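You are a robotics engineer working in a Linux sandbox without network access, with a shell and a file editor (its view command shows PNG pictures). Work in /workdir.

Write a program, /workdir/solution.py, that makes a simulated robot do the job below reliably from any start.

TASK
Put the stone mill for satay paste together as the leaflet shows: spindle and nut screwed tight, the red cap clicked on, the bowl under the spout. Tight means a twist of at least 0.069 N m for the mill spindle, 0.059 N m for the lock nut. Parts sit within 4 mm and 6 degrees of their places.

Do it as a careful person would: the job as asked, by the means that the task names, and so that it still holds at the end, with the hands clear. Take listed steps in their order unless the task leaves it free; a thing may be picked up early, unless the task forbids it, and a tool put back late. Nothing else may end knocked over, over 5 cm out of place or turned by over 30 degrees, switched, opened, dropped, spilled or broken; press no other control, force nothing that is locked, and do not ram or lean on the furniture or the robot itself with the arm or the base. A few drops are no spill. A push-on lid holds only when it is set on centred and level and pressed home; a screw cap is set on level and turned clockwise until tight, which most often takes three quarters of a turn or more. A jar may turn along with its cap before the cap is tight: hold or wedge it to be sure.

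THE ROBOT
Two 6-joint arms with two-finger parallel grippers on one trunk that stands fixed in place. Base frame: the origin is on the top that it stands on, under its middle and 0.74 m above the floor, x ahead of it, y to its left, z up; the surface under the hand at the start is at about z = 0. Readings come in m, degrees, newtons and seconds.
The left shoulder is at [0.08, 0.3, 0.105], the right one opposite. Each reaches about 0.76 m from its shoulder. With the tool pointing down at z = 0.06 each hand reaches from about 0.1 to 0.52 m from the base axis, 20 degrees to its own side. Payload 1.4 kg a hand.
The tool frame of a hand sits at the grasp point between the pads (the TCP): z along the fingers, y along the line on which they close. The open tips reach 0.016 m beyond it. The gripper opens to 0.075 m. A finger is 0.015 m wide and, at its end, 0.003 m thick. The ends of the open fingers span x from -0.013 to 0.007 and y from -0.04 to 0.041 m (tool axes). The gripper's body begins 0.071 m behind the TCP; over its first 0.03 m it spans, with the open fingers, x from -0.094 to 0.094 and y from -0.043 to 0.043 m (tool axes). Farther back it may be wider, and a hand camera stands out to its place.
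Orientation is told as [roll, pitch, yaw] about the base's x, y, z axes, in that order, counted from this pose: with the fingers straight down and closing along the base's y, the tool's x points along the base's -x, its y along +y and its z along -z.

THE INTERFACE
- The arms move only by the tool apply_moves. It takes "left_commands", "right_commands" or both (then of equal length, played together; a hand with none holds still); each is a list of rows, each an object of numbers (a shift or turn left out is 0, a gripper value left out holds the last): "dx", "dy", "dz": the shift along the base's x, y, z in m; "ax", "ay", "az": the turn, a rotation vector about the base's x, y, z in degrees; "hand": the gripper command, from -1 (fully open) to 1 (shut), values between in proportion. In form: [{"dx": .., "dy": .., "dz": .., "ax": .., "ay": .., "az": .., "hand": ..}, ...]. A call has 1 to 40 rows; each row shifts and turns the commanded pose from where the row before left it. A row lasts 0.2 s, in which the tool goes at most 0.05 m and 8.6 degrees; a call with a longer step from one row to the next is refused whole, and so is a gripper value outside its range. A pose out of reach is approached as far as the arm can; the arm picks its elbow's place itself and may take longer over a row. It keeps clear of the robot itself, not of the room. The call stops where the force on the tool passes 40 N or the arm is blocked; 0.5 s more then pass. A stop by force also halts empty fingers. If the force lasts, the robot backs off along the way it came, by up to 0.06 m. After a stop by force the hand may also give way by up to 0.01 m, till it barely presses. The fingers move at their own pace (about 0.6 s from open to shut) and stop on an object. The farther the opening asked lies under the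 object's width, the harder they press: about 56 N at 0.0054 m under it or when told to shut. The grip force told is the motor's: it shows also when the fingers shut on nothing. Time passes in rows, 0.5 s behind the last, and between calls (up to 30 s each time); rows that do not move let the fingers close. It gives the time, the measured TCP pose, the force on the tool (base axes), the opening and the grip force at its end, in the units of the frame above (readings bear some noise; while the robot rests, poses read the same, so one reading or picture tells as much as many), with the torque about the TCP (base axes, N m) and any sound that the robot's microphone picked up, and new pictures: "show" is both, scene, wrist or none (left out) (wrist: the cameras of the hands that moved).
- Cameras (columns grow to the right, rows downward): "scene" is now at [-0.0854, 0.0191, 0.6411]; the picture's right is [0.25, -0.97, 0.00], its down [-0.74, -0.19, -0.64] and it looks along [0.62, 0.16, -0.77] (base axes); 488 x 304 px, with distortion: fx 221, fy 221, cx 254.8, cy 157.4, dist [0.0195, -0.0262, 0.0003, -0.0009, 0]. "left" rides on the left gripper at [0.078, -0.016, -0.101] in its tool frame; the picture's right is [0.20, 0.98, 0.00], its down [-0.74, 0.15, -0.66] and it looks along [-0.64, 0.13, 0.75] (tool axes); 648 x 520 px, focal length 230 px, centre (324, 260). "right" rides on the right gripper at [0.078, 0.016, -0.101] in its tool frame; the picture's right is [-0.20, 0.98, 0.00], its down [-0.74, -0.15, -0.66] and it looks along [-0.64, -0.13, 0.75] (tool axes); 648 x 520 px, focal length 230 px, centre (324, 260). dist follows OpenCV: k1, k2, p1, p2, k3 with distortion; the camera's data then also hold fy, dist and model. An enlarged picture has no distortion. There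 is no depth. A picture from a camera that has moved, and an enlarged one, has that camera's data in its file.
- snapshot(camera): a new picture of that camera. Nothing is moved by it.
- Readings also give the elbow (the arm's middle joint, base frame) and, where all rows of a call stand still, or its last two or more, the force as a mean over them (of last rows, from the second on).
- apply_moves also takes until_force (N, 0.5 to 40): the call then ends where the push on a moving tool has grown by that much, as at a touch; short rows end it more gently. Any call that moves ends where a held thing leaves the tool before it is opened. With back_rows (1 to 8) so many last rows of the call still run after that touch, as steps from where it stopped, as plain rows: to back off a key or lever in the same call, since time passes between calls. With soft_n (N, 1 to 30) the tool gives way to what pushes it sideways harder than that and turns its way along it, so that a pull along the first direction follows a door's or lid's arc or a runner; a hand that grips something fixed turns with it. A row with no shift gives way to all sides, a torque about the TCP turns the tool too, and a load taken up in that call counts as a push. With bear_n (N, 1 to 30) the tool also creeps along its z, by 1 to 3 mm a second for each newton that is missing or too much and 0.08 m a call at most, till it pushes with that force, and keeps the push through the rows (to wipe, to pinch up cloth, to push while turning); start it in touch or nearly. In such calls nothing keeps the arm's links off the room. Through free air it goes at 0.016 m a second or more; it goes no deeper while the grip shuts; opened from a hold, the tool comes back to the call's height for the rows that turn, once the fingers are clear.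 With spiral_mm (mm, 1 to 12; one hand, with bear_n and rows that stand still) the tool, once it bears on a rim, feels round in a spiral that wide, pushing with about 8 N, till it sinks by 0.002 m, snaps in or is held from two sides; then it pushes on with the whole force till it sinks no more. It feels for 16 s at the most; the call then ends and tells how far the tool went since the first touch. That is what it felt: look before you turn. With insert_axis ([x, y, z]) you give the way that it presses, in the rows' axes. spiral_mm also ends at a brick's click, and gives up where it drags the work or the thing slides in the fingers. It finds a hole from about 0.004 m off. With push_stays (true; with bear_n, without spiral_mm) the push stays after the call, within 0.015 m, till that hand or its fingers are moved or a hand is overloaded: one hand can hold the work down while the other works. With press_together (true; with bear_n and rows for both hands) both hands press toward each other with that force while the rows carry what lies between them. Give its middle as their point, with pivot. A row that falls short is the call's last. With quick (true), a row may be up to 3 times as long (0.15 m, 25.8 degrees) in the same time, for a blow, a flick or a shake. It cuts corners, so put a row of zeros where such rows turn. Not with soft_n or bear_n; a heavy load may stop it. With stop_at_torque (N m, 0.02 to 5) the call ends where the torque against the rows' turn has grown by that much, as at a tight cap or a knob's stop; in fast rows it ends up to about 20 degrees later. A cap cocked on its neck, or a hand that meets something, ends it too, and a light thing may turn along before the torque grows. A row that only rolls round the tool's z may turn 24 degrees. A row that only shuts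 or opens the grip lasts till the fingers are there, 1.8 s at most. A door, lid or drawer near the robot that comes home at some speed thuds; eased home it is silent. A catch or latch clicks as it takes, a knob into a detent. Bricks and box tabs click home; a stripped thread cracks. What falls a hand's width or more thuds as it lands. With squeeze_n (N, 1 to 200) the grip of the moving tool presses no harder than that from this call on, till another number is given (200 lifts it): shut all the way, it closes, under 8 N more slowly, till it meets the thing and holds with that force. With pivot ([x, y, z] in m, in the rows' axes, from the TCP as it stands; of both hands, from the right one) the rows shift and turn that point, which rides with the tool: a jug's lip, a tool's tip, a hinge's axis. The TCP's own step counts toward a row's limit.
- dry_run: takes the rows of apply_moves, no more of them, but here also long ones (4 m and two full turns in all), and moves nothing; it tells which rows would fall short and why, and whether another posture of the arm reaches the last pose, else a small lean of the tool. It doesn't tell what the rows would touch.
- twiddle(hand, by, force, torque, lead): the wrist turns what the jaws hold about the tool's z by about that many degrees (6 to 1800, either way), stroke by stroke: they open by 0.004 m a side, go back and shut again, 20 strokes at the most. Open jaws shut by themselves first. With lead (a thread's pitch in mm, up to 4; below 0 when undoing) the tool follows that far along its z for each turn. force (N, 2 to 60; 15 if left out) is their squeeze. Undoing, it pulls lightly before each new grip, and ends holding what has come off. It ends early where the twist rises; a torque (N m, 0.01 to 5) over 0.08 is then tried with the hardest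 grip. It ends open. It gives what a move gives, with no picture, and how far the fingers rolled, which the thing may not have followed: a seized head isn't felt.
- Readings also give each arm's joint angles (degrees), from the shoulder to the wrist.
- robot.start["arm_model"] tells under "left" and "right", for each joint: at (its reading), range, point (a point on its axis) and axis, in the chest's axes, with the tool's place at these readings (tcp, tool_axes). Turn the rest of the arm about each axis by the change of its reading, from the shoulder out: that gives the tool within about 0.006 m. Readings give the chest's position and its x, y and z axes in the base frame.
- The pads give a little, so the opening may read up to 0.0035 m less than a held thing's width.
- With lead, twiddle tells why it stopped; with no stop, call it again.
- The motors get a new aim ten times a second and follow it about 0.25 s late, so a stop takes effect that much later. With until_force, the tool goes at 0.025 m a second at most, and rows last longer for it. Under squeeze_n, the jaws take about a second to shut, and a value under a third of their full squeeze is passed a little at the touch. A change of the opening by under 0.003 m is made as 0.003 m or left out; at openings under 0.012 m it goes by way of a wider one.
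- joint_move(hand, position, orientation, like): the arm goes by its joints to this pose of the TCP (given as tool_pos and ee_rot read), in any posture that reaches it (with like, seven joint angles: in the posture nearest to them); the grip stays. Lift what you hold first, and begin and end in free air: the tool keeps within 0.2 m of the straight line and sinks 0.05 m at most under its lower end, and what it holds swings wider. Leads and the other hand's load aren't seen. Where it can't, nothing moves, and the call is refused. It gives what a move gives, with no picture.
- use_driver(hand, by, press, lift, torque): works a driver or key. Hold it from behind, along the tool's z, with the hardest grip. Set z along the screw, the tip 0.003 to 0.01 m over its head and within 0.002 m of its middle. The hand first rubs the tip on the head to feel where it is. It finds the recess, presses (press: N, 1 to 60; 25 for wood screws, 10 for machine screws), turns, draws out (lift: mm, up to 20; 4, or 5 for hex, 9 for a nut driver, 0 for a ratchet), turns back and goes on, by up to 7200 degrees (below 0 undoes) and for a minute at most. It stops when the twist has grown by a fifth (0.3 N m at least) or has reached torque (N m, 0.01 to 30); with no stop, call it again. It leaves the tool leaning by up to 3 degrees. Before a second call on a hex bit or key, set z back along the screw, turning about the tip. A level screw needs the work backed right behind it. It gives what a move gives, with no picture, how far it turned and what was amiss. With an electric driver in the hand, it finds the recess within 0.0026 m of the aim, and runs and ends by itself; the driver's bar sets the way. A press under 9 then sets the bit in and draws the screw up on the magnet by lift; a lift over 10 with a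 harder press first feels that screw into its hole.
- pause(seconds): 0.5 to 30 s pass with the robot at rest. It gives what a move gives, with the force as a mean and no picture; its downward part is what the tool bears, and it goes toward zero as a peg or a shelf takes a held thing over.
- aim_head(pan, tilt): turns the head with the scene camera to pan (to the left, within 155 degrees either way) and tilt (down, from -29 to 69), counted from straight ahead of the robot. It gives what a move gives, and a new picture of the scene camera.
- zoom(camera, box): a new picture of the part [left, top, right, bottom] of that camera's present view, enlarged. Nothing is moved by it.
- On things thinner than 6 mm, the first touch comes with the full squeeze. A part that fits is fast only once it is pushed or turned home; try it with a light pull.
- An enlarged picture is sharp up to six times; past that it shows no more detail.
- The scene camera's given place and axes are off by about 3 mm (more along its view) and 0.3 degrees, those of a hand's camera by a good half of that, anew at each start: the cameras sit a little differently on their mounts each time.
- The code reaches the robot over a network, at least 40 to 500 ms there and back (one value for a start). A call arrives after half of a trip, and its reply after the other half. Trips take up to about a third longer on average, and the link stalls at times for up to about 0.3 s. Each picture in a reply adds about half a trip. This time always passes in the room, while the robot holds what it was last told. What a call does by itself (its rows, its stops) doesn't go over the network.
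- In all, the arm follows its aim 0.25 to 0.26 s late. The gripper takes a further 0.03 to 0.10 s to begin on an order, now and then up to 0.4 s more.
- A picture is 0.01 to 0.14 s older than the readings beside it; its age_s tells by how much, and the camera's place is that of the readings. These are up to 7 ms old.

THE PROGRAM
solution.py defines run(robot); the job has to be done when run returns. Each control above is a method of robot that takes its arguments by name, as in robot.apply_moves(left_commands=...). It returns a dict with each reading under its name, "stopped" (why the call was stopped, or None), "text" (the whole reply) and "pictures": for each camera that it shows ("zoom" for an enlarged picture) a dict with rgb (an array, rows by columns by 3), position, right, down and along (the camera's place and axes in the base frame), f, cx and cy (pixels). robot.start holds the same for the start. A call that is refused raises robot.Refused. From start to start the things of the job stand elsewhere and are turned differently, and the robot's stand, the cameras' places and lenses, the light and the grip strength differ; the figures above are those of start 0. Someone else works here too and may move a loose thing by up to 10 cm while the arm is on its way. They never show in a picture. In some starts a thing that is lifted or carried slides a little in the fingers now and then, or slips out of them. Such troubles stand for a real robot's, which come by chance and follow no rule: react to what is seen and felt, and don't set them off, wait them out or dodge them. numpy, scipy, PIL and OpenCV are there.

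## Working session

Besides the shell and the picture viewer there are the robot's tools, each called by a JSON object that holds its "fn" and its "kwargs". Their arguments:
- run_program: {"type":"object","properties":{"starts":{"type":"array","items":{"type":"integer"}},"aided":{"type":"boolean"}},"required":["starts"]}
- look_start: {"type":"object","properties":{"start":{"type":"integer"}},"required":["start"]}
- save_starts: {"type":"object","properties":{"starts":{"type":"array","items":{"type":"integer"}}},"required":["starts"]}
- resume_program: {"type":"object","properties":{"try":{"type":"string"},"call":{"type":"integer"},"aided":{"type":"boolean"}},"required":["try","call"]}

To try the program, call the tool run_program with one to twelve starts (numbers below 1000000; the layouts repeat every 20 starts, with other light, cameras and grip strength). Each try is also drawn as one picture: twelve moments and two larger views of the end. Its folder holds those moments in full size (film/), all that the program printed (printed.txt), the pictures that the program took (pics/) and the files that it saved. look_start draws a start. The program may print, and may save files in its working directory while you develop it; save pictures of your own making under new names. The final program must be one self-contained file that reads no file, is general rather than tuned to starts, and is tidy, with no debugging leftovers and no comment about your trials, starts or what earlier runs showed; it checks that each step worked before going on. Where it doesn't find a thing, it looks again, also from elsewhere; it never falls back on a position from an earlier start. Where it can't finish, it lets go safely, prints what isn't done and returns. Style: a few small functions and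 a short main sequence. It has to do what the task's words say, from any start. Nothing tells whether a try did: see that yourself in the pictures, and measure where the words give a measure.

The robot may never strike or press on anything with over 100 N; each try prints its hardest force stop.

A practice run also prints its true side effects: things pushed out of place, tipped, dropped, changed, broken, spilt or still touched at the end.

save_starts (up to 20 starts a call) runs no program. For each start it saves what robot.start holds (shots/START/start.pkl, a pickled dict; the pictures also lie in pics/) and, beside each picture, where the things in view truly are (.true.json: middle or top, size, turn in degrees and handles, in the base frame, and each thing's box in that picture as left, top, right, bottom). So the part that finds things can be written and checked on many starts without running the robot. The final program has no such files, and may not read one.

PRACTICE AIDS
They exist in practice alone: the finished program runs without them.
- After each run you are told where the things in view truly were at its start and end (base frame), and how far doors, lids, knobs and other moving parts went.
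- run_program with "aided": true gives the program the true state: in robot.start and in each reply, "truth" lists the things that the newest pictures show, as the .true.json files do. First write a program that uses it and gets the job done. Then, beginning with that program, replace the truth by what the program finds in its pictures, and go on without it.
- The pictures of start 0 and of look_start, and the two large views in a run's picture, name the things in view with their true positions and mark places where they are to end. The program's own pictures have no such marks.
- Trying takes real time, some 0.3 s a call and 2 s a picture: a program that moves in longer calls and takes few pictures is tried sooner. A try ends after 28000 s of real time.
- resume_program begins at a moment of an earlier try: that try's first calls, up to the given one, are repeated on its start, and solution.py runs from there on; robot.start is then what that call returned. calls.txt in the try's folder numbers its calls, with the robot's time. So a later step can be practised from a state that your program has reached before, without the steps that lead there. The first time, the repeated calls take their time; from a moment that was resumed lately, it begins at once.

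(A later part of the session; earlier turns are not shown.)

```bash
cd /workdir; pgrep -af c1.py; cat /tmp/c1.txt | tail -40; wc -l src/*; cat build.sh; ls
```

```text
upper stone  t   0 board xy [-373. -154.] z 0.009 OK  3.0 0s
crank arm    t   0 board xy [ 60. -34.] z 0.0226 OK  0.0 1s
crank arm    t 105 board xy [265. -43.] z 0.009 OK  3.1 0s
crank arm    t-105 board xy [ 293. -100.] z 0.009 OK  4.0 0s
drive peg    t  96 board xy [ -20. -199.] z 0 OK  8.0 2s
white washer t   0 board xy [-126.   42.] z 0.0226 OK  12.1(t0) 4.0 3s
lock nut     t   0 board xy [-40. -27.] z 0.0226 BAD inf 10s
lock nut     t 180 board xy [-31. 115.] z 0.0226 BAD inf 6s
lock nut     t  30 board xy [ -1. -41.] z 0.0226 OK  7.9 1s
crank grip   t   0 board xy [141. 186.] z 0 OK  0.1 0s
crank grip   t  90 board xy [178.  91.] z 0.009 OK  0.8 1s
red cap      t   0 board xy [  37. -221.] z 0 OK  1.8 1s
red cap      t  90 board xy [ 62. -39.] z 0.0226 OK  1.6(t90) 2.1 8s
red cap      t 180 board xy [-20. 139.] z 0.009 BAD inf 5s
feed hopper  t 103 board xy [-123.  137.] z 0.009 OK  1.0 0s
feed hopper  t 180 board xy [-389.  149.] z 0.009 OK  4.6(t90) 0.5 6s
bowl         t   0 board xy [182.  25.] z 0.009 OK  0.9 1s
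bowl         t 180 board xy [165. 157.] z 0.009 OK  3.4(t90) 0.8 8s
bowl         t  75 board xy [112. -42.] z 0.0226 OK  1.1 0s
spindle      t  90 board xy [-192.   62.] z 0.009 OK  4.8(t90) 2.3 23s
brass ring   t   0 board xy [ -52. -146.] z 0.009 OK  4.8 1s
upper stone  t   0 board xy [-276. -102.] z 0.009 OK  3.2 1s
crank arm    t   0 board xy [-192. -250.] z 0 OK  3.4 1s
crank arm    t 105 board xy [-120.   96.] z 0.0226 OK  12.4 0s
crank arm    t-105 board xy [-118. -142.] z 0.009 OK  0.7 0s
drive peg    t  96 board xy [-250.   -5.] z 0.009 OK  5.2 1s
white washer t   0 board xy [-183.   35.] z 0.009 OK  3.8 1s
lock nut     t   0 board xy [-68. -26.] z 0.0226 BAD inf 10s
lock nut     t 180 board xy [-149. -163.] z 0.009 OK  3.5(t90) 2.5 12s
lock nut     t  30 board xy [-42. -43.] z 0.0226 OK  6.3(t0) 1.3 12s
crank grip   t   0 board xy [199. 148.] z 0.009 OK  0.2 0s
crank grip   t  90 board xy [224.  47.] z 0.009 OK  0.9 1s
red cap      t   0 board xy [  81. -182.] z 0 OK  3.6 1s
red cap      t  90 board xy [-69. 179.] z 0 BAD inf 3s
red cap      t 180 board xy [ -71. -222.] z 0 OK  24.4(t90) 1.5 9s
feed hopper  t 103 board xy [-116.   96.] z 0.0226 OK  2.5 0s
feed hopper  t 180 board xy [-238.    4.] z 0.009 OK  4.7(t90) 1.1 9s
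bowl         t   0 board xy [102. 165.] z 0.009 OK  1.1 1s
bowl         t 180 board xy [186.  56.] z 0.009 OK  6.9(t90) 1.1 9s
bowl         t  75 board xy [323.  43.] z 0.009 OK  1.3 0s
  167 src/1_geometry.py
  237 src/2_vision.py
  156 src/3_models.py
  162 src/4_arm.py
  121 src/5_shop.py
  478 src/6_skills.py
  259 src/7_find.py
   97 src/8_main.py
 1677 total
#!/bin/sh
cat src/[1-9]_*.py > solution.py
[ -n "$1" ] && cat dev/hooks.py "$1" >> solution.py
python3 -m py_compile solution.py && wc -l solution.py
__pycache__
build.sh
data
dev
from.sh
lay.py
lg.sh
mont.py
ov.py
par.sh
pics
runs
shots
sm.sh
solution.py
src
start0
```

```bash
cd /workdir; cat src/1_geometry.py src/2_vision.py
```

```text
"""Puts the stone mill together as its leaflet shows.

Things are found by laying the edges of their models on the pictures. A Kalman filter keeps their
poses together with the errors of the arms and cameras, so that each look also calibrates the arm.
Lengths are in metres and angles in radians, but models and spreads are in millimetres and degrees.
"""
from collections import namedtuple
from itertools import accumulate, repeat
from operator import itemgetter

import cv2
import numpy as np
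from scipy.spatial.transform import Rotation

MM, DEG = 0.001, np.pi / 180
UNITS = np.repeat([MM, DEG], 3)
first = itemgetter(0)


class Trouble(Exception):
    """A step did not go as planned."""


# ---------------------------------------------------------------- poses

def unit(v):
    return v / (np.linalg.norm(v, axis=-1, keepdims=True) + 1e-12)


def about(axis, angles):
    """Rotation matrices about the x, y or z axis."""
    angles = np.asarray(angles, float)
    return Rotation.from_rotvec(angles.reshape(-1, 1) * np.eye(3)[axis]).as_matrix().reshape(*angles.shape, 3, 3)


def pose(place=(0, 0, 0), turn=np.eye(3)):
    """4 x 4 poses from places and rotation matrices."""
    T = np.tile(np.eye(4), (*np.broadcast_shapes(np.shape(place)[:-1], turn.shape[:-2]), 1, 1))
    T[..., :3, :3], T[..., :3, 3] = turn, place
    return T


def inv(T):
    return np.linalg.inv(T)


def raised(T, height):
    return pose(np.multiply.outer(height, (0, 0, 1))) @ T


def backed(T, height):
    """Poses of a hand drawn back upward, along the faces of its fingers."""
    return pose(np.asarray(height)[..., None] * ((0, 0, 1) - T[..., :3, 1] * T[..., 2:3, 1])) @ T


def put(T, points):
    """Points, as rows, carried by one pose or by each of several."""
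    turned = np.asarray(points) @ np.swapaxes(T[..., :3, :3], -1, -2)
    return turned + (T[..., :3, 3] if np.ndim(points) == 1 else T[..., None, :3, 3])


def gap(A, B):
    """The shift and turn, in A's axes, that lead from pose A to pose B."""
    T = inv(A) @ B
    return np.r_[T[:3, 3], Rotation.from_matrix(T[:3, :3]).as_rotvec()]


def moved(T, step):
    return T @ pose(step[..., :3], Rotation.from_rotvec(step[..., 3:]).as_matrix())


def adjoint(T):
    """The matrix that carries a small shift and turn from T's frame to the frame that T is given in."""
    R = T[:3, :3]
    return np.block([[R, np.cross(T[:3, 3], R.T).T], [0 * R, R]])


# ---------------------------------------------------------------- shapes

Shape = namedtuple("Shape", "points tangents left right triangles blocks")


def loft(rings, step, blocks=()):
    """The surface through a stack of closed outlines: points on its edges, with the faces on both sides."""
    a, d = rings[:-1] * MM, rings[1:] * MM
    b, c = np.roll(a, -1, 1), np.roll(d, -1, 1)
    faces = unit(np.cross(d - b, c - a))
    edges = np.concatenate([np.stack(e, -2).reshape(-1, 4, 3) for e in
                            ((a[1:], b[1:], faces[:-1], faces[1:]), (a, d, np.roll(faces, 1, 1), faces))])
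    edges = edges[(edges[:, 2] * edges[:, 3]).sum(1) < 0.99999]
    count = np.ceil(np.linalg.norm(edges[:, 1] - edges[:, 0], axis=1) / (step * MM)).astype(int)
    share = np.concatenate([(np.arange(n) + 0.5) / n for n in count])[:, None]
    start, end, left, right = np.repeat(edges, count, 0).transpose(1, 0, 2)
    coarse = rings[:, ::max(1, rings.shape[1] // 24)] * MM
    a, d = coarse[:-1], coarse[1:]
    b, c = np.roll(a, -1, 1), np.roll(d, -1, 1)
    triangles = np.concatenate([np.stack(t, -2).reshape(-1, 3, 3) for t in ((a, c, b), (a, d, c))])
    return Shape(start + share * (end - start), unit(end - start), left, right, triangles, np.reshape(blocks, (-1, 7)) * MM)


def lathe(profile, x=0.0, step=2.0, sides=48):
    """A turned solid from (radius, height) pairs, listed from the top outward and down."""
    angle = np.arange(sides) * 2 * np.pi / sides
    rings = np.array([np.c_[x + r * np.cos(angle), r * np.sin(angle), z + 0 * angle] for r, z in profile])
    walls = [(max(r, s), low, high) for (r, high), (s, low) in zip(profile, profile[1:]) if high > low + 1.3]
    return loft(rings, step, [(x - r, -r, low, x + r, r, high, r) for r, low, high in walls])


def slab(x0, x1, y0, y1, z0, z1, corner=0.0, step=4.0):
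    """A box with rounded upright edges."""
    arc = np.linspace(0, np.pi / 2, 6 if corner else 1) + np.c_[0:4] * np.pi / 2
    centres = np.array([(x1, y1), (x0, y1), (x0, y0), (x1, y0)]) + corner * np.array([(-1, -1), (1, -1), (1, 1), (-1, 1)])
    outline = (centres[:, None] + corner * np.stack([np.cos(arc), np.sin(arc)], -1)).reshape(-1, 2)
    middle = 0 * outline + outline.mean(0)
    rings = np.array([np.c_[o, np.full(len(o), z)] for o, z in ((middle, z1), (outline, z1), (outline, z0), (middle, z0))])
    return loft(rings, step, (x0, y0, z0, x1, y1, z1, corner))


def hole(radius, z, x=0.0):
    return lathe([(radius, z - 0.4), (radius, z), (radius + 0.4, z)], x, sides=24)


def join(*shapes):
    return Shape(*map(np.concatenate, zip(*shapes)))


def middle(shape):
    return (shape.points.min(0) + shape.points.max(0)) / 2


def hidden(points, eye, triangles):
    """Which points lie behind one of the triangles, seen from the eye."""
    corners = triangles - eye
    corners = corners[np.linalg.det(corners) < -1e-13]
    rays = points - eye
    rays = rays - 1.2 * MM * unit(rays)
    u, v, w = inv(corners).astype("f4").transpose(2, 0, 1) @ rays.T.astype("f4")
    return ((u > 0) & (v > 0) & (w > 0) & (u + v + w > 1)).any(0)


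def contour(shape, eye, screens=()):
    """Indices of the edge points that show from the eye: outlines and sharp creases."""
    rays = eye - shape.points
    left, right = (rays * shape.left).sum(1) > 0, (rays * shape.right).sum(1) > 0
    sharp = (shape.left * shape.right).sum(1) < 0.6
    index = np.flatnonzero((left != right) | (left & sharp))
    return index[~hidden(shape.points[index], eye, np.concatenate([shape.triangles, *screens]))]


def skin(shape, eye, screens=(), count=30):
    """Points spread over the side of a shape that shows from the eye."""
    area = (-np.linalg.det(shape.triangles - eye)).clip(0).cumsum()
    points = shape.triangles[np.searchsorted(area, (np.arange(count) + 0.5) / count * area[-1])].mean(1)
    return points[~hidden(points, eye, np.concatenate([shape.triangles, *screens]))]


def distances(points, blocks):
    """How far each point lies outside each block (below 0: inside), with the blocks as the first axis."""
    result = []
    for block in blocks:
        x, y, z = np.moveaxis(np.abs(points - (block[:3] + block[3:6]) / 2) - (block[3:6] - block[:3]) / 2, -1, 0)
        x, y = x + block[6], y + block[6]
        side = np.hypot(x.clip(0), y.clip(0)) + np.maximum(x, y).clip(None, 0) - block[6]
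        result.append(np.hypot(side.clip(0), z.clip(0)) + np.maximum(side, z).clip(None, 0))
    return np.array(result)


# ---------------------------------------------------------------- edges in pictures

TINT = np.array([[1 / 3, 1, 0], [1 / 3, -1, -1], [1 / 3, 0, 1]], "f4")


class View:
    """A picture without distortion, with its camera and its colour gradients."""

    def __init__(self, picture, camera):
        self.rgb, self.camera, self.f = picture["rgb"], camera, picture["f"]
        self.centre = np.array([picture["cx"], picture["cy"]]) - 0.5
        self.size, self.open = np.array(self.rgb.shape[1::-1]), np.ones(self.rgb.shape[:2], "u1")
        self.logs = cv2.GaussianBlur(np.log(self.rgb.astype("f4") + 15), (0, 0), 1.1)
        self.slopes = [cv2.Sobel(self.logs, -1, *d, scale=1 / 8) for d in ((1, 0), (0, 1))]
        self.noise = max(0.006, 2.5 * float(np.median(np.linalg.norm(self.slopes[0], axis=2))))

    def pixels(self, T, points):
        local = put(inv(self.camera.pose()) @ T, points)
        return local[..., :2] / np.maximum(local[..., 2:], 1e-3) * self.f + self.centre

    def shows(self, pixels, margin=3):
        return ((pixels > margin) & (pixels < self.size - margin)).all(-1)

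    def eye(self, T):
        return put(inv(T), self.camera.pose()[:3, 3])

    def ray(self, pixel):
        return self.camera.pose()[:3, :3] @ unit(np.r_[pixel - self.centre, self.f])

    def tints(self, T, points):
        """The brightness, redness and blueness at those of the points that the picture shows."""
        pixels = self.pixels(T, points)
        u, v = pixels[self.shows(pixels)].round().astype(int).T
        return self.logs[v, u] @ TINT

    def wipe(self, shape, T, screens=()):
        """Leave the edges that a shape accounts for out of all further searches."""
        index = self.outline(shape, T, screens)
        for way in np.arange(-5, 5.1, 0.5) * MM if len(index) else ():
            pixels, normals, _ = self.trace(shape._replace(points=shape.points + way * shape.tangents), T, index)
            offset, clear = self.edges_near(pixels, normals, 2)
            for pixel in (pixels + offset[:, None] * normals)[clear > 0.3].round().astype(int).tolist():
                cv2.circle(self.open, pixel, 2, 0, -1)

    def outline(self, shape, T, screens=()):
        """Indices of the edge points that the picture shows of a shape at pose T."""
        index = contour(shape, self.eye(T), [put(inv(T), s) for s in screens])
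        pixels = self.pixels(T, shape.points[index])
        u, v = pixels.round().clip(0, self.size - 1).astype(int).T
        return index[self.shows(pixels) & (self.open[v, u] > 0)]

    def trace(self, shape, T, index):
        """Pixels and normals of these edge points, and how a shift and turn of the shape moves them."""
        points = shape.points[index]
        pixels = self.pixels(T, points)
        normals = unit(self.pixels(T, points + 1e-4 * shape.tangents[index]) - pixels)[:, ::-1] * (1, -1)
        pull = np.stack([((self.pixels(T, points + 1e-5 * e) - pixels) * normals).sum(1) for e in np.eye(3)], 1) * 1e5
        return pixels, normals, np.c_[pull, np.cross(points, pull)]

    def edges_near(self, pixels, normals, reach):
        """For each pixel, the offset of the likeliest edge along its normal, and how clear that edge is."""
        offsets = np.arange(-int(reach) - 1, int(reach) + 2)
        line = (pixels[:, None] + offsets[:, None] * normals[:, None]).astype("f4")
        gx, gy = (cv2.remap(s, line, None, cv2.INTER_LINEAR) for s in self.slopes)
        nx, ny = normals.T[..., None, None]
        steep = (np.linalg.norm(gx * nx + gy * ny, axis=-1) - 0.7 * np.linalg.norm(gx * ny - gy * nx, axis=-1)).clip(0)
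        before, here, after = steep[:, :-2], steep[:, 1:-1], steep[:, 2:]
        clear = (here >= before) * (here > after) * here ** 2 / (here ** 2 + self.noise ** 2)
        best = np.argmax(clear * here ** 0.3 * np.exp(-(offsets[1:-1] / reach) ** 2), 1)
        before, here, after, clear = (a[np.arange(len(best)), best] for a in (before, here, after, clear))
        return offsets[best + 1] + np.clip((after - before) / (4 * here - 2 * before - 2 * after + 1e-9), -0.5, 0.5), clear

    def edge_maps(self, slack):
        """For eight directions, how clearly an edge of that direction lies within slack pixels."""
        gx, gy = self.slopes
        xx, xy, yy = (gx * gx).sum(2), (gx * gy).sum(2), (gy * gy).sum(2)
        maps = []
        for c, s in about(2, np.arange(8) * np.pi / 8)[:, :2, 0].astype("f4"):
            along = np.abs(c * c * xx + 2 * c * s * xy + s * s * yy)
            steep = (np.sqrt(along) - 1.5 * np.sqrt(np.abs(xx + yy - along))).clip(0) ** 2
            clear = cv2.dilate(self.open * steep / (steep + self.noise ** 2), np.ones((2 * slack + 1,) * 2))
            maps.append(cv2.blur(clear, (slack + 1 | 1,) * 2))
        return np.array(maps)


Fit = namedtuple("Fit", "pose score information count")


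def fit(view, shape, T, prior, doubt, screens=(), reaches=(8, 6, 4, 3, 2)):
    """Move a shape from pose T till its edges lie on the picture's, held to the prior pose by its covariance."""
    stiffness = inv(doubt)
    for turn, reach in enumerate(reaches):
        if turn % 2 == 0:
            index = view.outline(shape, T, screens)
        if len(index) < 8:
            return Fit(prior, 0.0, 0 * doubt, 0)
        pixels, normals, slope = view.trace(shape, T, index)
        offset, clear = view.edges_near(pixels, normals, reach)
        step = np.zeros(6)
        for width in (1.0, 0.5, 0.3, 0.3):
            weight = clear / (1 + ((offset - slope @ step) / max(width * reach, 0.7)) ** 2) ** 2
            weighted = slope.T * weight * min(1, 60 / len(index)) / max(1, reach / 3) ** 2
            step = np.linalg.solve(weighted @ slope + stiffness, weighted @ offset + stiffness @ gap(T, prior))
        T = moved(T, step)
    return Fit(T, np.mean(clear * np.exp(-((offset - slope @ step) / 1.5) ** 2)), weighted @ slope, len(index))


def directions(normals):
    return np.round(np.arctan2(normals[..., 1], normals[..., 0]) * 8 / np.pi).astype(int) % 8


def guesses(view, shape, T, doubt, index, reach, count=5):
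    """The poses, among those that the doubt allows, at which the shape meets most edges."""
    index, slack = index[::1 + len(index) // 150], 2 + reach // 25
    steps = np.r_[[np.zeros(6)], np.random.default_rng(0).multivariate_normal(np.zeros(6), doubt, 300)]
    poses = moved(T, steps[np.argsort(((steps @ inv(doubt)) * steps).sum(1))])
    pixels = view.pixels(poses, shape.points[index])
    shifts = pixels.mean(1) - pixels[0].mean(0)
    pixels -= shifts[:, None]
    margin = 2 * reach + 1
    maps = np.pad(view.edge_maps(slack), ((0, 0), (margin, margin), (margin, margin)), constant_values=0.1)
    camera = view.camera.pose()
    scale = put(inv(camera) @ T, shape.points[index])[:, 2].mean() / view.f
    found, tried = [], np.zeros(len(poses), bool)
    for _ in range(25):
        k = np.argmin(tried)
        tried |= np.linalg.norm(pixels - pixels[k], axis=2).mean(1) < slack
        origins = (pixels[k].round().astype(int) + margin - reach).clip(0, view.size + margin - 1)
        votes = sum(maps[d, v:v + margin, u:u + margin] for d, (u, v) in zip(directions(view.trace(shape, poses[k], index)[1]), origins))
        for v, u in np.argwhere((votes == cv2.dilate(votes, np.ones((9, 9)))) & (votes > 0.7 * votes.max())):
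            found.append((votes[v, u], camera[:3, :2] @ ((u - reach, v - reach) - shifts[k]) * scale, k))
        if tried.all():
            break
    return [pose(shift) @ poses[k] for _, shift, k in sorted(found, key=lambda f: -f[0])[:count]]


def mosaic(whole, tiles):
    """One sharp picture from enlarged parts of a picture, each brought to its exposure."""
    f = tiles[0]["f"]
    boxes = np.array([(np.outer((0, 1), tile["rgb"].shape[1::-1]) - (tile["cx"], tile["cy"])) * f / tile["f"] for tile in tiles])
    centre, size = -boxes[:, 0].min(0), np.ptp(boxes, axis=(0, 1)).astype(int)

    def spread(picture):
        scale = f / picture["f"]
        warp = np.c_[scale * np.eye(2), centre - scale * np.array((picture["cx"], picture["cy"])) + (scale - 1) / 2]
        return cv2.warpAffine(picture["rgb"].astype("f4"), warp, size, borderValue=[np.nan] * 3)

    rgb = np.nan_to_num(spread(whole))
    for tile in map(spread, tiles):
        inside = np.isfinite(tile[..., 0])
        rgb[inside] = tile[inside] * rgb[inside].mean(0) / tile[inside].mean(0)
    return {"rgb": rgb.clip(0, 255).astype("u1"), "f": f, "cx": centre[0], "cy": centre[1]}


def camera_pose(picture):
    axes = np.column_stack([picture[k] for k in ("right", "down", "along")])
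    return pose(picture["position"], Rotation.from_matrix(axes).as_matrix())


# ---------------------------------------------------------------- what is known, and how well

class Body:
    """Something with a pose on its parent, and perhaps a shape."""

    def __init__(self, name="", shape=None):
        self.name, self.shape, self.parent, self.local, self.placed = name, shape, None, np.eye(4), False

    def pose(self):
        return self.parent.pose() @ self.local if self.parent else self.local

    def forget(self):
        self.parent, self.local, self.placed = None, self.pose(), False

    def screws(self):
        """How its six unknowns move it, in the room's frame."""
        return adjoint(self.pose())

    def nudge(self, step):
        self.local = moved(self.local, step)


class Belief:
    """A Kalman filter over a tree of bodies, with six unknowns for each."""

    def __init__(self):
        self.cells, self.doubt = {}, np.zeros((0, 0))

    def fix(self, body, parent, T, spread, frame=None):
        """Forget what is known of a body, and put it on a parent at pose T."""
        if body not in self.cells:
            self.cells[body] = slice(len(self.doubt), len(self.doubt) + 6)
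            self.doubt = np.pad(self.doubt, (0, 6))
        body.parent, body.local, body.placed = parent, inv(parent.pose()) @ T if parent else T, True
        self.doubt[self.cells[body]] = self.doubt[:, self.cells[body]] = 0
        self.loosen(body, spread, frame)
        return body

    def loosen(self, body, spread, frame=None):
        """Allow that a body has moved by the spread, along and about the axes of the frame or its own."""
        root = (np.eye(6) if frame is None else adjoint(inv(body.pose()) @ frame)) * spread * UNITS
        self.doubt[self.cells[body], self.cells[body]] += root @ root.T

    def between(self, body, other):
        """How the unknowns move a body against another, in its own frame."""
        slope, into = np.zeros((6, len(self.doubt))), adjoint(inv(body.pose()))
        for link, sign in ((body, 1), (other, -1)):
            while link:
                slope[:, self.cells[link]] += sign * into @ link.screws()
                link = link.parent
        return slope

    def measure(self, view, body, screens=(), least=0.45):
        """Look for a body where it is thought to be. Learn from it if it is there; return how well it fits."""
        T, slope = body.pose(), self.between(body, view.camera)
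        index = view.outline(body.shape, T, screens)
        if len(index) < 12:
            return 0.0
        depth = np.r_[view.eye(T), 0, 0, 0] * 0.1 * MM / np.ptp(body.shape.points[index], axis=0).max()
        doubt = slope @ self.doubt @ slope.T + np.diag((0.1 * UNITS) ** 2) + np.outer(depth, depth)
        pull = view.trace(body.shape, T, index)[2]
        reach = int(4 + 4 * np.sqrt(np.percentile(((pull @ doubt) * pull).sum(1), 80)))
        starts = [T] + (guesses(view, body.shape, T, doubt, index, min(reach, 120)) if reach > 7 else [])
        reaches = np.geomspace(np.clip(reach / 3, 5, 12), 2, 7)
        fits = [fit(view, body.shape, start, T, doubt, screens, reaches) for start in starts]
        surprises = [gap(T, f.pose) @ np.linalg.solve(doubt, gap(T, f.pose)) for f in fits]
        best, surprise = max(zip(fits, surprises), key=lambda pair: pair[0].score - 0.004 * pair[1])
        score = best.score - 0.004 * max(0, surprise - 20)
        if score >= least:
            gain = self.doubt @ slope.T @ inv(doubt)
            self.doubt -= gain @ (doubt - inv(inv(doubt) + best.information)) @ gain.T
            self.doubt = (self.doubt + self.doubt.T) / 2
            steps = gain @ gap(T, best.pose)
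            for other, cells in self.cells.items():
                other.nudge(steps[cells])
        return score
```

```bash
cd /workdir; cat src/3_models.py src/4_arm.py
```

```text
# ---------------------------------------------------------------- the kit and the robot

def ring(inner, outer, height, edge):
    return lathe([(inner, height / 2), (inner, height), (outer - edge, height), (outer, height - edge), (outer, edge),
                  (outer - edge, 0), (inner, 0), (inner, height / 2)])


# The mill's origin is the top middle of the lower stone, the board's the middle of its underside; x runs along the spout.
MILL = join(lathe([(0, 0), (46.9, 0), (46.9, -19.7), (72.9, -19.7), (72.9, -8.9), (83, -8.9), (83, -24), (0, -24)], step=12),
            hole(3.9, 0.01), slab(-49, 49, -49, 49, -76, -24, step=8), slab(-90, 180, -85, 85, -89.6, -76, 10.6, step=8),
            *[slab(83, 108.8, y, y + 7.3, -26.6, -8.9, step=7) for y in (-15.1, 7.8)],
            *[slab(89.7, 130.8, y, y + 9.6, -76, -71.8, step=8) for y in (-29.2, 19.6)])
BOARD = join(slab(-410, 410, -170, 170, 0, 9, step=12), slab(-385.5, -195.5, 82, 118, 9, 27, step=6),
             *[slab(x - 6, x + 6, -120, -80, 9, 16, step=8) for x in (-200, -135)],
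             *[slab(x - 4, x + 4, -132, -88, 9, 16, step=8) for x in (235, 302)])
LEAFLET = slab(-210, 210, 0, 2, 0, 300, step=10)
HOLES = join(hole(5.1, 33, 38), hole(6.5, 33, -37))
BOARD_TOP, MILL_TOP, PITCH = 9 * MM, 99 * MM, 1.25 * MM


class Seat:
    """A place on a host that takes a part. Counted outward from it: where the way in begins, how far a part must get, and where it stops."""

    def __init__(self, host, place, entry, home, stop=-20, way=(0, 0, 1), turn=np.eye(3), gate=None, play=0.5):
        self.host, self.place, self.entry, self.home, self.stop = host, np.multiply(place, MM), entry * MM, home * MM, stop * MM
        self.way, self.turn, self.play, self.stages = np.array(way, float), turn, play, [gate, self] if gate else [self]

    def pose(self, spin=0.0, out=0.0):
        """A part's pose in the seat, or some way out of it."""
        return self.host.pose() @ pose(self.place + out * self.way, self.turn @ about(2, spin))

    def hover(self, spin=0.0, height=0.025):
        """A part's pose above the way in."""
        return raised(self.stages[0].pose(spin, self.stages[0].entry), height)

    def way_in(self, count):
        return np.linspace(self.hover(0, 0), self.pose(), count)

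    def miss(self, poses):
        """How far poses of a part lie from the way in."""
        return np.linalg.norm(poses[..., None, :3, 3] - self.way_in(50)[:, :3, 3], axis=-1).min(-1) + (poses[..., 2, 2] < 0.95)

    def outward(self):
        return self.host.pose()[:3, :3] @ self.way

    def out(self, part):
        return (part.pose() - self.pose())[:3, 3] @ self.outward()

    def spin(self, part):
        return np.arctan2(*(inv(self.pose()) @ part.pose())[1::-1, 0])


# Colours as they compare with the board's: the logarithms of brightness, red over green and blue over green.
# The spindle mirrors what it stands on, wood or stone.
TINTS = {"spindle": [(-0.25, -0.06, 0.06), (-0.25, -0.13, 0.24)], "brass ring": (-0.4, 0.09, -0.6), "upper stone": (-0.2, -0.13, 0.18),
         "crank arm": (-0.4, 0.13, 0.1), "drive peg": (-0.3, 0.08, -0.22), "white washer": (0.35, -0.14, 0.2), "lock nut": (0, -0.15, 0.2),
         "crank grip": (-0.3, 0.1, -0.23), "red cap": (-0.4, 0.52, 0.12), "feed hopper": (-0.8, 0.5, -0.2), "bowl": (-0.25, -0.13, 0.35)}


class Part(Body):
    """A part to be fitted, with the point and width to grip it by. Its origin is the middle of its underside, its z its axis."""

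    def __init__(self, name, shape, hold, width, seat, squeeze=40, keyed=False, screwed=False):
        super().__init__(name, shape)
        self.hold, self.width, self.seat, self.squeeze = np.multiply(hold, MM), width * MM, seat, squeeze
        self.height, self.keyed, self.screwed = shape.points[:, 2].max(), keyed, screwed
        self.fast, self.tried = False, []

    def middle(self):
        return put(self.pose(), middle(self.shape))

    def fitted(self):
        return self.parent is self.seat.host


def kit(mill):
    """The parts, in the leaflet's order."""
    spindle = Part("spindle", lathe([(0, 92), (3.1, 92), (3.6, 91.3), (3.6, 76), (5.2, 76), (6, 75.2), (6, 10.5), (5.5, 10), (3.7, 10),
                                     (3.7, 1), (3, 0), (0, 0)], step=3), (0, 0, 40), 12, Seat(mill, (0, 0, -10), 10, 11.5), screwed=True)
    brass = Part("brass ring", ring(6.5, 13, 5, 0.7), (0, 0, 5.2), 26, Seat(spindle, (0, 0, 10), 82, 8))
    stone = Part("upper stone", join(lathe([(0, 49), (25.8, 49), (25.8, 33), (47, 33), (47, 0), (0, 0)], step=7), hole(6.6, 49), HOLES),
                 (0, 0, 42), 51.6, Seat(spindle, (0, 0, 10.5), 81.5, 4), 200, True)
    crank = Part("crank arm", join(slab(-16, 106, -14, 14, 0, 12, 10), hole(6.5, 12), hole(4.4, 12, 38),
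                                   lathe([(0, 69), (3, 69), (4, 68), (4, 12)], 90, 3, 24)), (90, 0, 40), 8, Seat(spindle, (0, 0, 59.5), 32.5, 7), 200, True)
    peg = Part("drive peg", lathe([(0, 53), (6.9, 53), (7.9, 51.9), (7.9, 40), (3.9, 40), (3.9, 1.9), (2.6, 0), (0, 0)]),
               (0, 0, 46), 16, Seat(stone, (38, 0, 21), 12, 4, gate=Seat(crank, (38, 0, -1), 13, 6, 2)))
    washer = Part("white washer", ring(6.5, 12.5, 4, 0.5), (0, 0, 5.2), 25, Seat(spindle, (0, 0, 71.5), 20.5, 2.8))
    nut = Part("lock nut", lathe([(4.2, 7), (4.2, 14), (12.9, 14), (13.5, 13.4), (13.5, 5.6), (12.9, 5), (8.5, 5), (8.5, 0.5), (8, 0), (4.2, 0), (4.2, 7)]),
               (0, 0, 9), 27, Seat(spindle, (0, 0, 76), 16, 11.5), 20, screwed=True)
    grip = Part("crank grip", lathe([(4.35, 24), (4.35, 48), (9.4, 48), (10.4, 47), (12.1, 26.4), (12.1, 21.6), (10.4, 1), (9.4, 0), (4.35, 0), (4.35, 24)]),
                (0, 0, 24), 24, Seat(crank, (90, 0, 12), 57, 6))
    cap = Part("red cap", lathe([(0, 14), (6, 13.4), (9, 11.5), (9, 0.4), (8.6, 0), (4, 0), (4, 8), (0, 8)]), (0, 0, 7), 18, Seat(crank, (90, 0, 61), 8, 6))
    hopper = Part("feed hopper", lathe([(4, 30), (17.8, 60), (18.8, 52), (8.3, 31.8), (8.3, 12), (5.7, 12), (5.7, 1.8), (4.7, 0), (3.5, 0), (3.5, 20)]),
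                  (0, 0, 54), 37, Seat(stone, (-37, 0, 21), 12, 4), 15)
    bowl = Part("bowl", lathe([(0, 7), (20, 10), (25.5, 32), (28, 32), (25.8, 15.5), (24.3, 11.9), (18.6, 5), (18.6, 0), (0, 0)], step=4),
                (0, 0, 27), 56, Seat(mill, (122, 0, -76.3), 24, 2, 0.5, (1, 0, 0), play=2.5))
    return [spindle, brass, stone, crank, peg, washer, nut, grip, cap, hopper, bowl]


DOWN = np.diag([-1.0, 1.0, -1.0])
SHOULDER, UPPER_ARM, FOREARM, WRIST_LINK = np.array([0.02, 0, 0.1049]), 0.264, 0.2523, 0.074
LIMITS = np.array([[-140, -28, 30, -11.8, -88, -118], [140, 165, 160, 164, 88, 118]]) * DEG
# In the tool's frame: where the wrist's axes meet, and the point of the pads that pinches.
WRIST, PINCH = np.array([-44, 0, -166.3]) * MM, np.array([4, 0, 12.3]) * MM
WIDEST = 75 * MM
# Cuts through a finger from its tip up: z, x of its back, y of its inner and outer face. Its front is at x = 7.
FINGER = np.array([(16.2, -3.3, 0, 2.7), (7.8, -11.9, 0, 4.3), (-10.9, -28.8, 0.85, 7.5), (-52.7, -66.2, 3.45, 25.1), (-58, -66, 4, 25.5)])
CARRIAGE, LIMB = slab(-80, -25, -55, 55, -100, -51), slab(-30, 270, -30, 30, -32, 32, step=30)
# Balls that cover the gripper's body and the left hand's camera: x, y, z, radius.
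BALLS = np.array([(x, y, -78, 24) for x in (-70, -42, -14) for y in (-38, 0, 38)] + [(-76, y, -68, 20) for y in (-36, 0, 36)]
                 + [(-44, 0, z, 34) for z in (-115, -145, -175)] + [(86, -17, -110, 21), (55, -12, -135, 14), (20, -6, -150, 14)]) * MM


def fingers(opening, margin=0.0):
    half, front = opening / MM / 2, 7 + margin
    rings = np.array([[(front, half + near, z), (front, half + far, z), (back, half + far, z), (back, half + near, z)]
                      for z, back, near, far in FINGER + margin * np.array([1, -1, 0, 1])])
    rings = np.r_[[0 * rings[0] + rings[0].mean(0)], rings, [0 * rings[-1] + rings[-1].mean(0)]]
    return join(loft(rings, 3), loft(rings[:, ::-1] * (1, -1, 1), 3))


def finger_balls(opening):
    balls = []
    for z in (14.7, 10, 4, -3, -11, -21, -33, -47):
        back, near, far = (np.interp(-z, -FINGER[:, 0], column) for column in FINGER.T[1:])
        radius = (far - near) / 2
        balls += [(x, side * (opening / MM / 2 + near + radius), z, radius) for x in np.linspace(back + radius, 7 - radius, 4) for side in (1, -1)]
    return np.array(balls) * MM


def aim(heading, lean):
    """The tool's orientation with level jaws, the fingers leaning from straight down toward the heading."""
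    return about(2, heading) @ about(1, -np.asarray(lean)) @ DOWN


def joints(T):
    """Joint angles for tool poses over the arm's foot: swing, upper arm, elbow, wrist pitch, wrist yaw, roll."""
    x, y, z = np.moveaxis(put(T, WRIST), -1, 0)
    R = about(2, -np.arctan2(y, x)) @ T[..., :3, :3]
    pitch = np.arctan2(R[..., 0, 2], -R[..., 2, 2])
    R = about(1, pitch) @ R
    out, up = np.hypot(x, y) - SHOULDER[0] - WRIST_LINK * np.sin(pitch), z - SHOULDER[2] + WRIST_LINK * np.cos(pitch)
    elbow = np.arccos(np.clip((UPPER_ARM ** 2 + FOREARM ** 2 - out ** 2 - up ** 2) / (2 * UPPER_ARM * FOREARM), -1, 1))
    lift = np.arctan2(up, out) + np.arctan2(FOREARM * np.sin(elbow), UPPER_ARM - FOREARM * np.cos(elbow))
    return np.stack([np.arctan2(y, x), lift, elbow, pitch - lift - elbow + np.pi, np.arcsin(R[..., 1, 2].clip(-1, 1)),
                     np.arctan2(R[..., 0, 1], -R[..., 0, 0])], -1)


def links(q):
    """The frames of the six joints, and the tool's pose, over the arm's foot."""
    q = np.moveaxis(q, -1, 0)
    steps = [pose(turn=about(2, q[0])), pose(SHOULDER, about(1, -q[1])), pose((UPPER_ARM, 0, 0), about(1, np.pi - q[2])),
             pose((FOREARM, 0, 0), about(1, -q[3])), pose((0, 0, -WRIST_LINK), about(0, q[4])), pose(turn=DOWN @ about(2, q[5])), pose(-WRIST)]
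    return list(accumulate(steps, np.matmul))


# ---------------------------------------------------------------- an arm

def rows_through(poses, shift, turn):
    """Command rows that lead through poses, each with at most this shift and turn."""
    rows = []
    for A, B in zip(poses, poses[1:]):
        step = (gap(A, B).reshape(2, 3) @ A[:3, :3].T) / [[1], [DEG]]
        count = int(max(np.linalg.norm(step, axis=1) / (shift, turn))) + 1
        rows += [dict(zip(("dx", "dy", "dz", "ax", "ay", "az"), (step.ravel() / count).tolist()))] * count
    return rows


class Arm(Body):
    """One arm with its hand and camera. Its own unknowns are the offsets of its joints."""

    def __init__(self, shop, name):
        super().__init__(name)
        self.shop, self.offsets, self.q = shop, np.zeros(6), None
        self.held, self.source, self.heard, self.pinching = None, None, "", False
        start, belief = shop.robot.start, shop.belief
        self.foot = pose((*start["arm_model"][name]["point"][0][:2], 0))
        self.side = np.sign(self.foot[1, 3])
        self.rest = pose((0.40, self.side * 0.33, 0.40), aim(self.side * 5 * DEG, 75 * DEG))
        belief.fix(self, belief.fix(Body(), None, self.foot, (5, 5, 3, 0.2, 0.2, 0.4)), self.foot, [2] * 6)
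        self.hand = belief.fix(Body("fingers"), self, self.pose(), (1.5, 1.5, 1.5, 0.5, 0.5, 1))
        self.read(start)
        self.tare()
        self.camera = belief.fix(Body(name), self.hand, camera_pose(start["pictures"][name]), (1.8, 1.8, 1.8, 0.2, 0.2, 0.2))

    def screws(self):
        frames = self.parent.pose() @ links(self.q + self.offsets)[:6]
        axes = frames[range(6), :3, (2, 1, 1, 1, 0, 2)]
        return np.c_[np.cross(frames[:, :3, 3], axes), axes].T * (1, -1, -1, -1, 1, 1) * DEG / UNITS

    def nudge(self, step):
        self.offsets += step * DEG / UNITS
        self.local = links(self.q + self.offsets)[-1]

    def read(self, reply):
        turn = Rotation.from_euler("xyz", reply[self.name + "_ee_rot"], degrees=True).as_matrix()
        q = joints(inv(self.foot) @ pose(reply[self.name + "_tool_pos"], turn @ DOWN))
        way = 0 if self.q is None else min(1, np.linalg.norm(q - self.q))
        self.q, self.opening = q, reply[self.name + "_opening"]
        self.nudge(np.zeros(6))
        self.shop.belief.loosen(self.hand, np.repeat([1, 0.25], 3) * (0.2 + 1.1 * np.sqrt(way)))
        self.hand.shape = fingers(self.opening)

    def solve(self, T):
        """The joint readings at which the hand is at these poses."""
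        return joints(inv(self.parent.pose()) @ T @ inv(self.hand.local)) - self.offsets

    def balls(self, q, opening, load=None):
        """Centres and radii of balls that cover the arm, and what it holds, at these joint readings."""
        frames = [self.parent.pose() @ frame for frame in links(q + self.offsets)]
        hand = np.r_[finger_balls(opening), BALLS * (1, self.side, 1, 1)]
        if load:
            points = put(load.local, load.shape.points[::1 + len(load.shape.points) // 60])
            hand = np.r_[hand, np.c_[points, np.full(len(points), 2 * MM)]]
        forearm = np.linspace((0, 0, 0), (FOREARM, 0, 0), 5)
        centres = np.concatenate([put(frames[-1] @ self.hand.local, hand[:, :3]), put(frames[2], forearm)], -2)
        return centres, np.r_[hand[:, 3], [0.05] * 5]

    def strain(self, q):
        """A cost for postures near the joints' limits, stretched or with a twisted wrist; infinite beyond the limits or the table's side."""
        slack = np.minimum(q - LIMITS[0], LIMITS[1] - q) / DEG
        cost = ((1 - slack / 14).clip(0) ** 2 + 8 * (1 - slack / 7).clip(0) ** 2).sum(-1)
        cost += 0.15 * (q[..., 4:] ** 2).sum(-1) + ((q[..., 2] / DEG - 130) / 30).clip(0) ** 2
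        return np.where((slack.min(-1) > 1) & (q[..., 0] * self.side < 60 * DEG), cost, np.inf)

    def bend(self, T):
        """The pose that pinches at the same point, leant and turned no more than the arm needs to reach it."""
        lean, turn = np.mgrid[-45:46:5, -30:31:5].reshape(2, -1) * DEG
        poses = pose(put(T, PINCH), about(2, turn) @ T[:3, :3] @ about(1, lean)) @ pose(-PINCH)
        return poses[np.argmin(self.strain(self.solve(poses)).clip(1.2, 99) + 0.3 * np.hypot(lean, 2 * turn))]

    def command(self, rows, **options):
        reply = self.shop.robot.apply_moves(**{self.name + "_commands": rows}, **options)
        self.read(reply)
        self.heard += reply.get("heard") or ""
        return reply

    def follow(self, path, pace=0.03, **options):
        """Move through a path of joint readings, by at most the pace in each row."""
        poses = links(np.vstack([self.q, path]))[-1]
        rows = rows_through(poses, pace, 8)
        self.sent = pose(self.sent[:3, 3] + poses[-1, :3, 3] - poses[0, :3, 3], poses[-1, :3, :3] @ poses[0, :3, :3].T @ self.sent[:3, :3])
        for start in range(0, len(rows), 40):
            reply = self.command(rows[start:start + 40], **options)
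            if reply["stopped"]:
                self.tare()
                break
        return reply

    def allows(self, T):
        """Whether the robot's own check lets the hand come down to a pose."""
        poses = links(np.vstack([np.linspace(self.q, self.solve(raised(T, 0.04)), 12), self.solve(raised(T, -3 * MM))]))[-1]
        return "short" not in self.shop.robot.dry_run(**{self.name + "_commands": rows_through(poses, 1, 90)})["text"]

    def tare(self):
        """Take the hand to be free of pressure as it stands."""
        self.sent = links(self.q)[-1]

    def pressure(self):
        """How far the command has run ahead of the hand."""
        return (self.sent - links(self.q)[-1])[:3, 3]

    def relax(self):
        self.follow(2 * self.q - joints(self.sent))

    def settle(self, T, within=0.7 * MM, pace=0.012):
        """Go straight to a pose, and correct what the soft joints leave."""
        for gain in (1, 0.8, 0.7, 0.6, 0.6, 0.6, 0.5):
            if self.follow([self.q + gain * (self.solve(T) - self.q)] * 3, pace)["stopped"]:
                raise Trouble("the arm met something")
            miss = gap(self.hand.pose(), T)
            if np.linalg.norm(miss[:3]) < within and np.linalg.norm(miss[3:]) < within * 1.2 * DEG / MM:
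                break
        if np.linalg.norm(miss[:3]) > within + 5 * MM:
            raise Trouble("the arm does not get there")

    def travel(self, T):
        """Go to a far pose by the joints, in a bow that keeps clear of everything and carries a load low."""
        goal, share = self.solve(T), np.linspace(0, 1, 21)[1:, None]
        if (np.abs(goal - goal.clip(*LIMITS)) > 2 * DEG).any():
            raise Trouble("the place is out of reach")
        bows = np.r_[[np.zeros(6)], self.shop.random.normal((0, 14, -4, 0, 0, 0), (12, 14, 16, 14, 10, 8), (70, 6)) * DEG]
        paths = self.q + (goal - self.q) * (3 - 2 * share) * share ** 2 + bows[:, None] * np.sin(np.pi * share).clip(0) ** 1.2
        paths = paths.clip(np.min([LIMITS[0] + 3 * DEG, goal, self.q], 0), np.max([LIMITS[1] - 3 * DEG, goal, self.q], 0))
        gaps = self.shop.clearances(self, *self.balls(paths, self.opening, self.held))
        cost = ((1 - gaps / 0.035).clip(0) ** 3).sum((0, 2)) + 50 * (gaps.min(0) < 0).sum(1) + np.linalg.norm(bows, axis=1)
        cost += 0.3 * self.strain(paths).clip(0, 3).sum(1) + (paths[..., 2] - 140 * DEG).clip(0).sum(1) * 3
        cost += 7 * bool(self.held) * links(paths)[-1][..., 2, 3].mean(1)
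        if self.follow(paths[np.argmin(cost)], 0.04)["stopped"]:
            raise Trouble("the arm was stopped on its way")

    def lower(self, T):
        """Go straight down toward a pose, till something bears the hand."""
        self.tare()
        for _ in range(60):
            height = max(0, self.hand.pose()[2, 3] - T[2, 3] - 6 * MM)
            if self.follow(self.solve(raised(T, height)), 3 * MM)["stopped"] or not height or self.pressure()[2] < -12 * MM:
                break

    def open(self, opening):
        self.pinching = False
        self.command([{"hand": float(np.clip(1 - 2 * opening / WIDEST, -1, 1))}])

    def shut(self, squeeze):
        self.tare()
        self.heard, self.pinching = "", True
        self.command([{"hand": 1.0}], squeeze_n=squeeze)

    def lift_off(self, height):
        """Let go, and lift the fingers straight up."""
        if self.pinching:
            self.relax()
            for opening in self.opening + np.array((-1.5, 1.5, 13.5)) * MM:
                self.open(max(opening, 12.5 * MM))
        self.held = None
        self.follow([self.solve(self.bend(T)) for T in raised(self.hand.pose(), np.linspace(0, height, 6)[1:])], 0.012)
```

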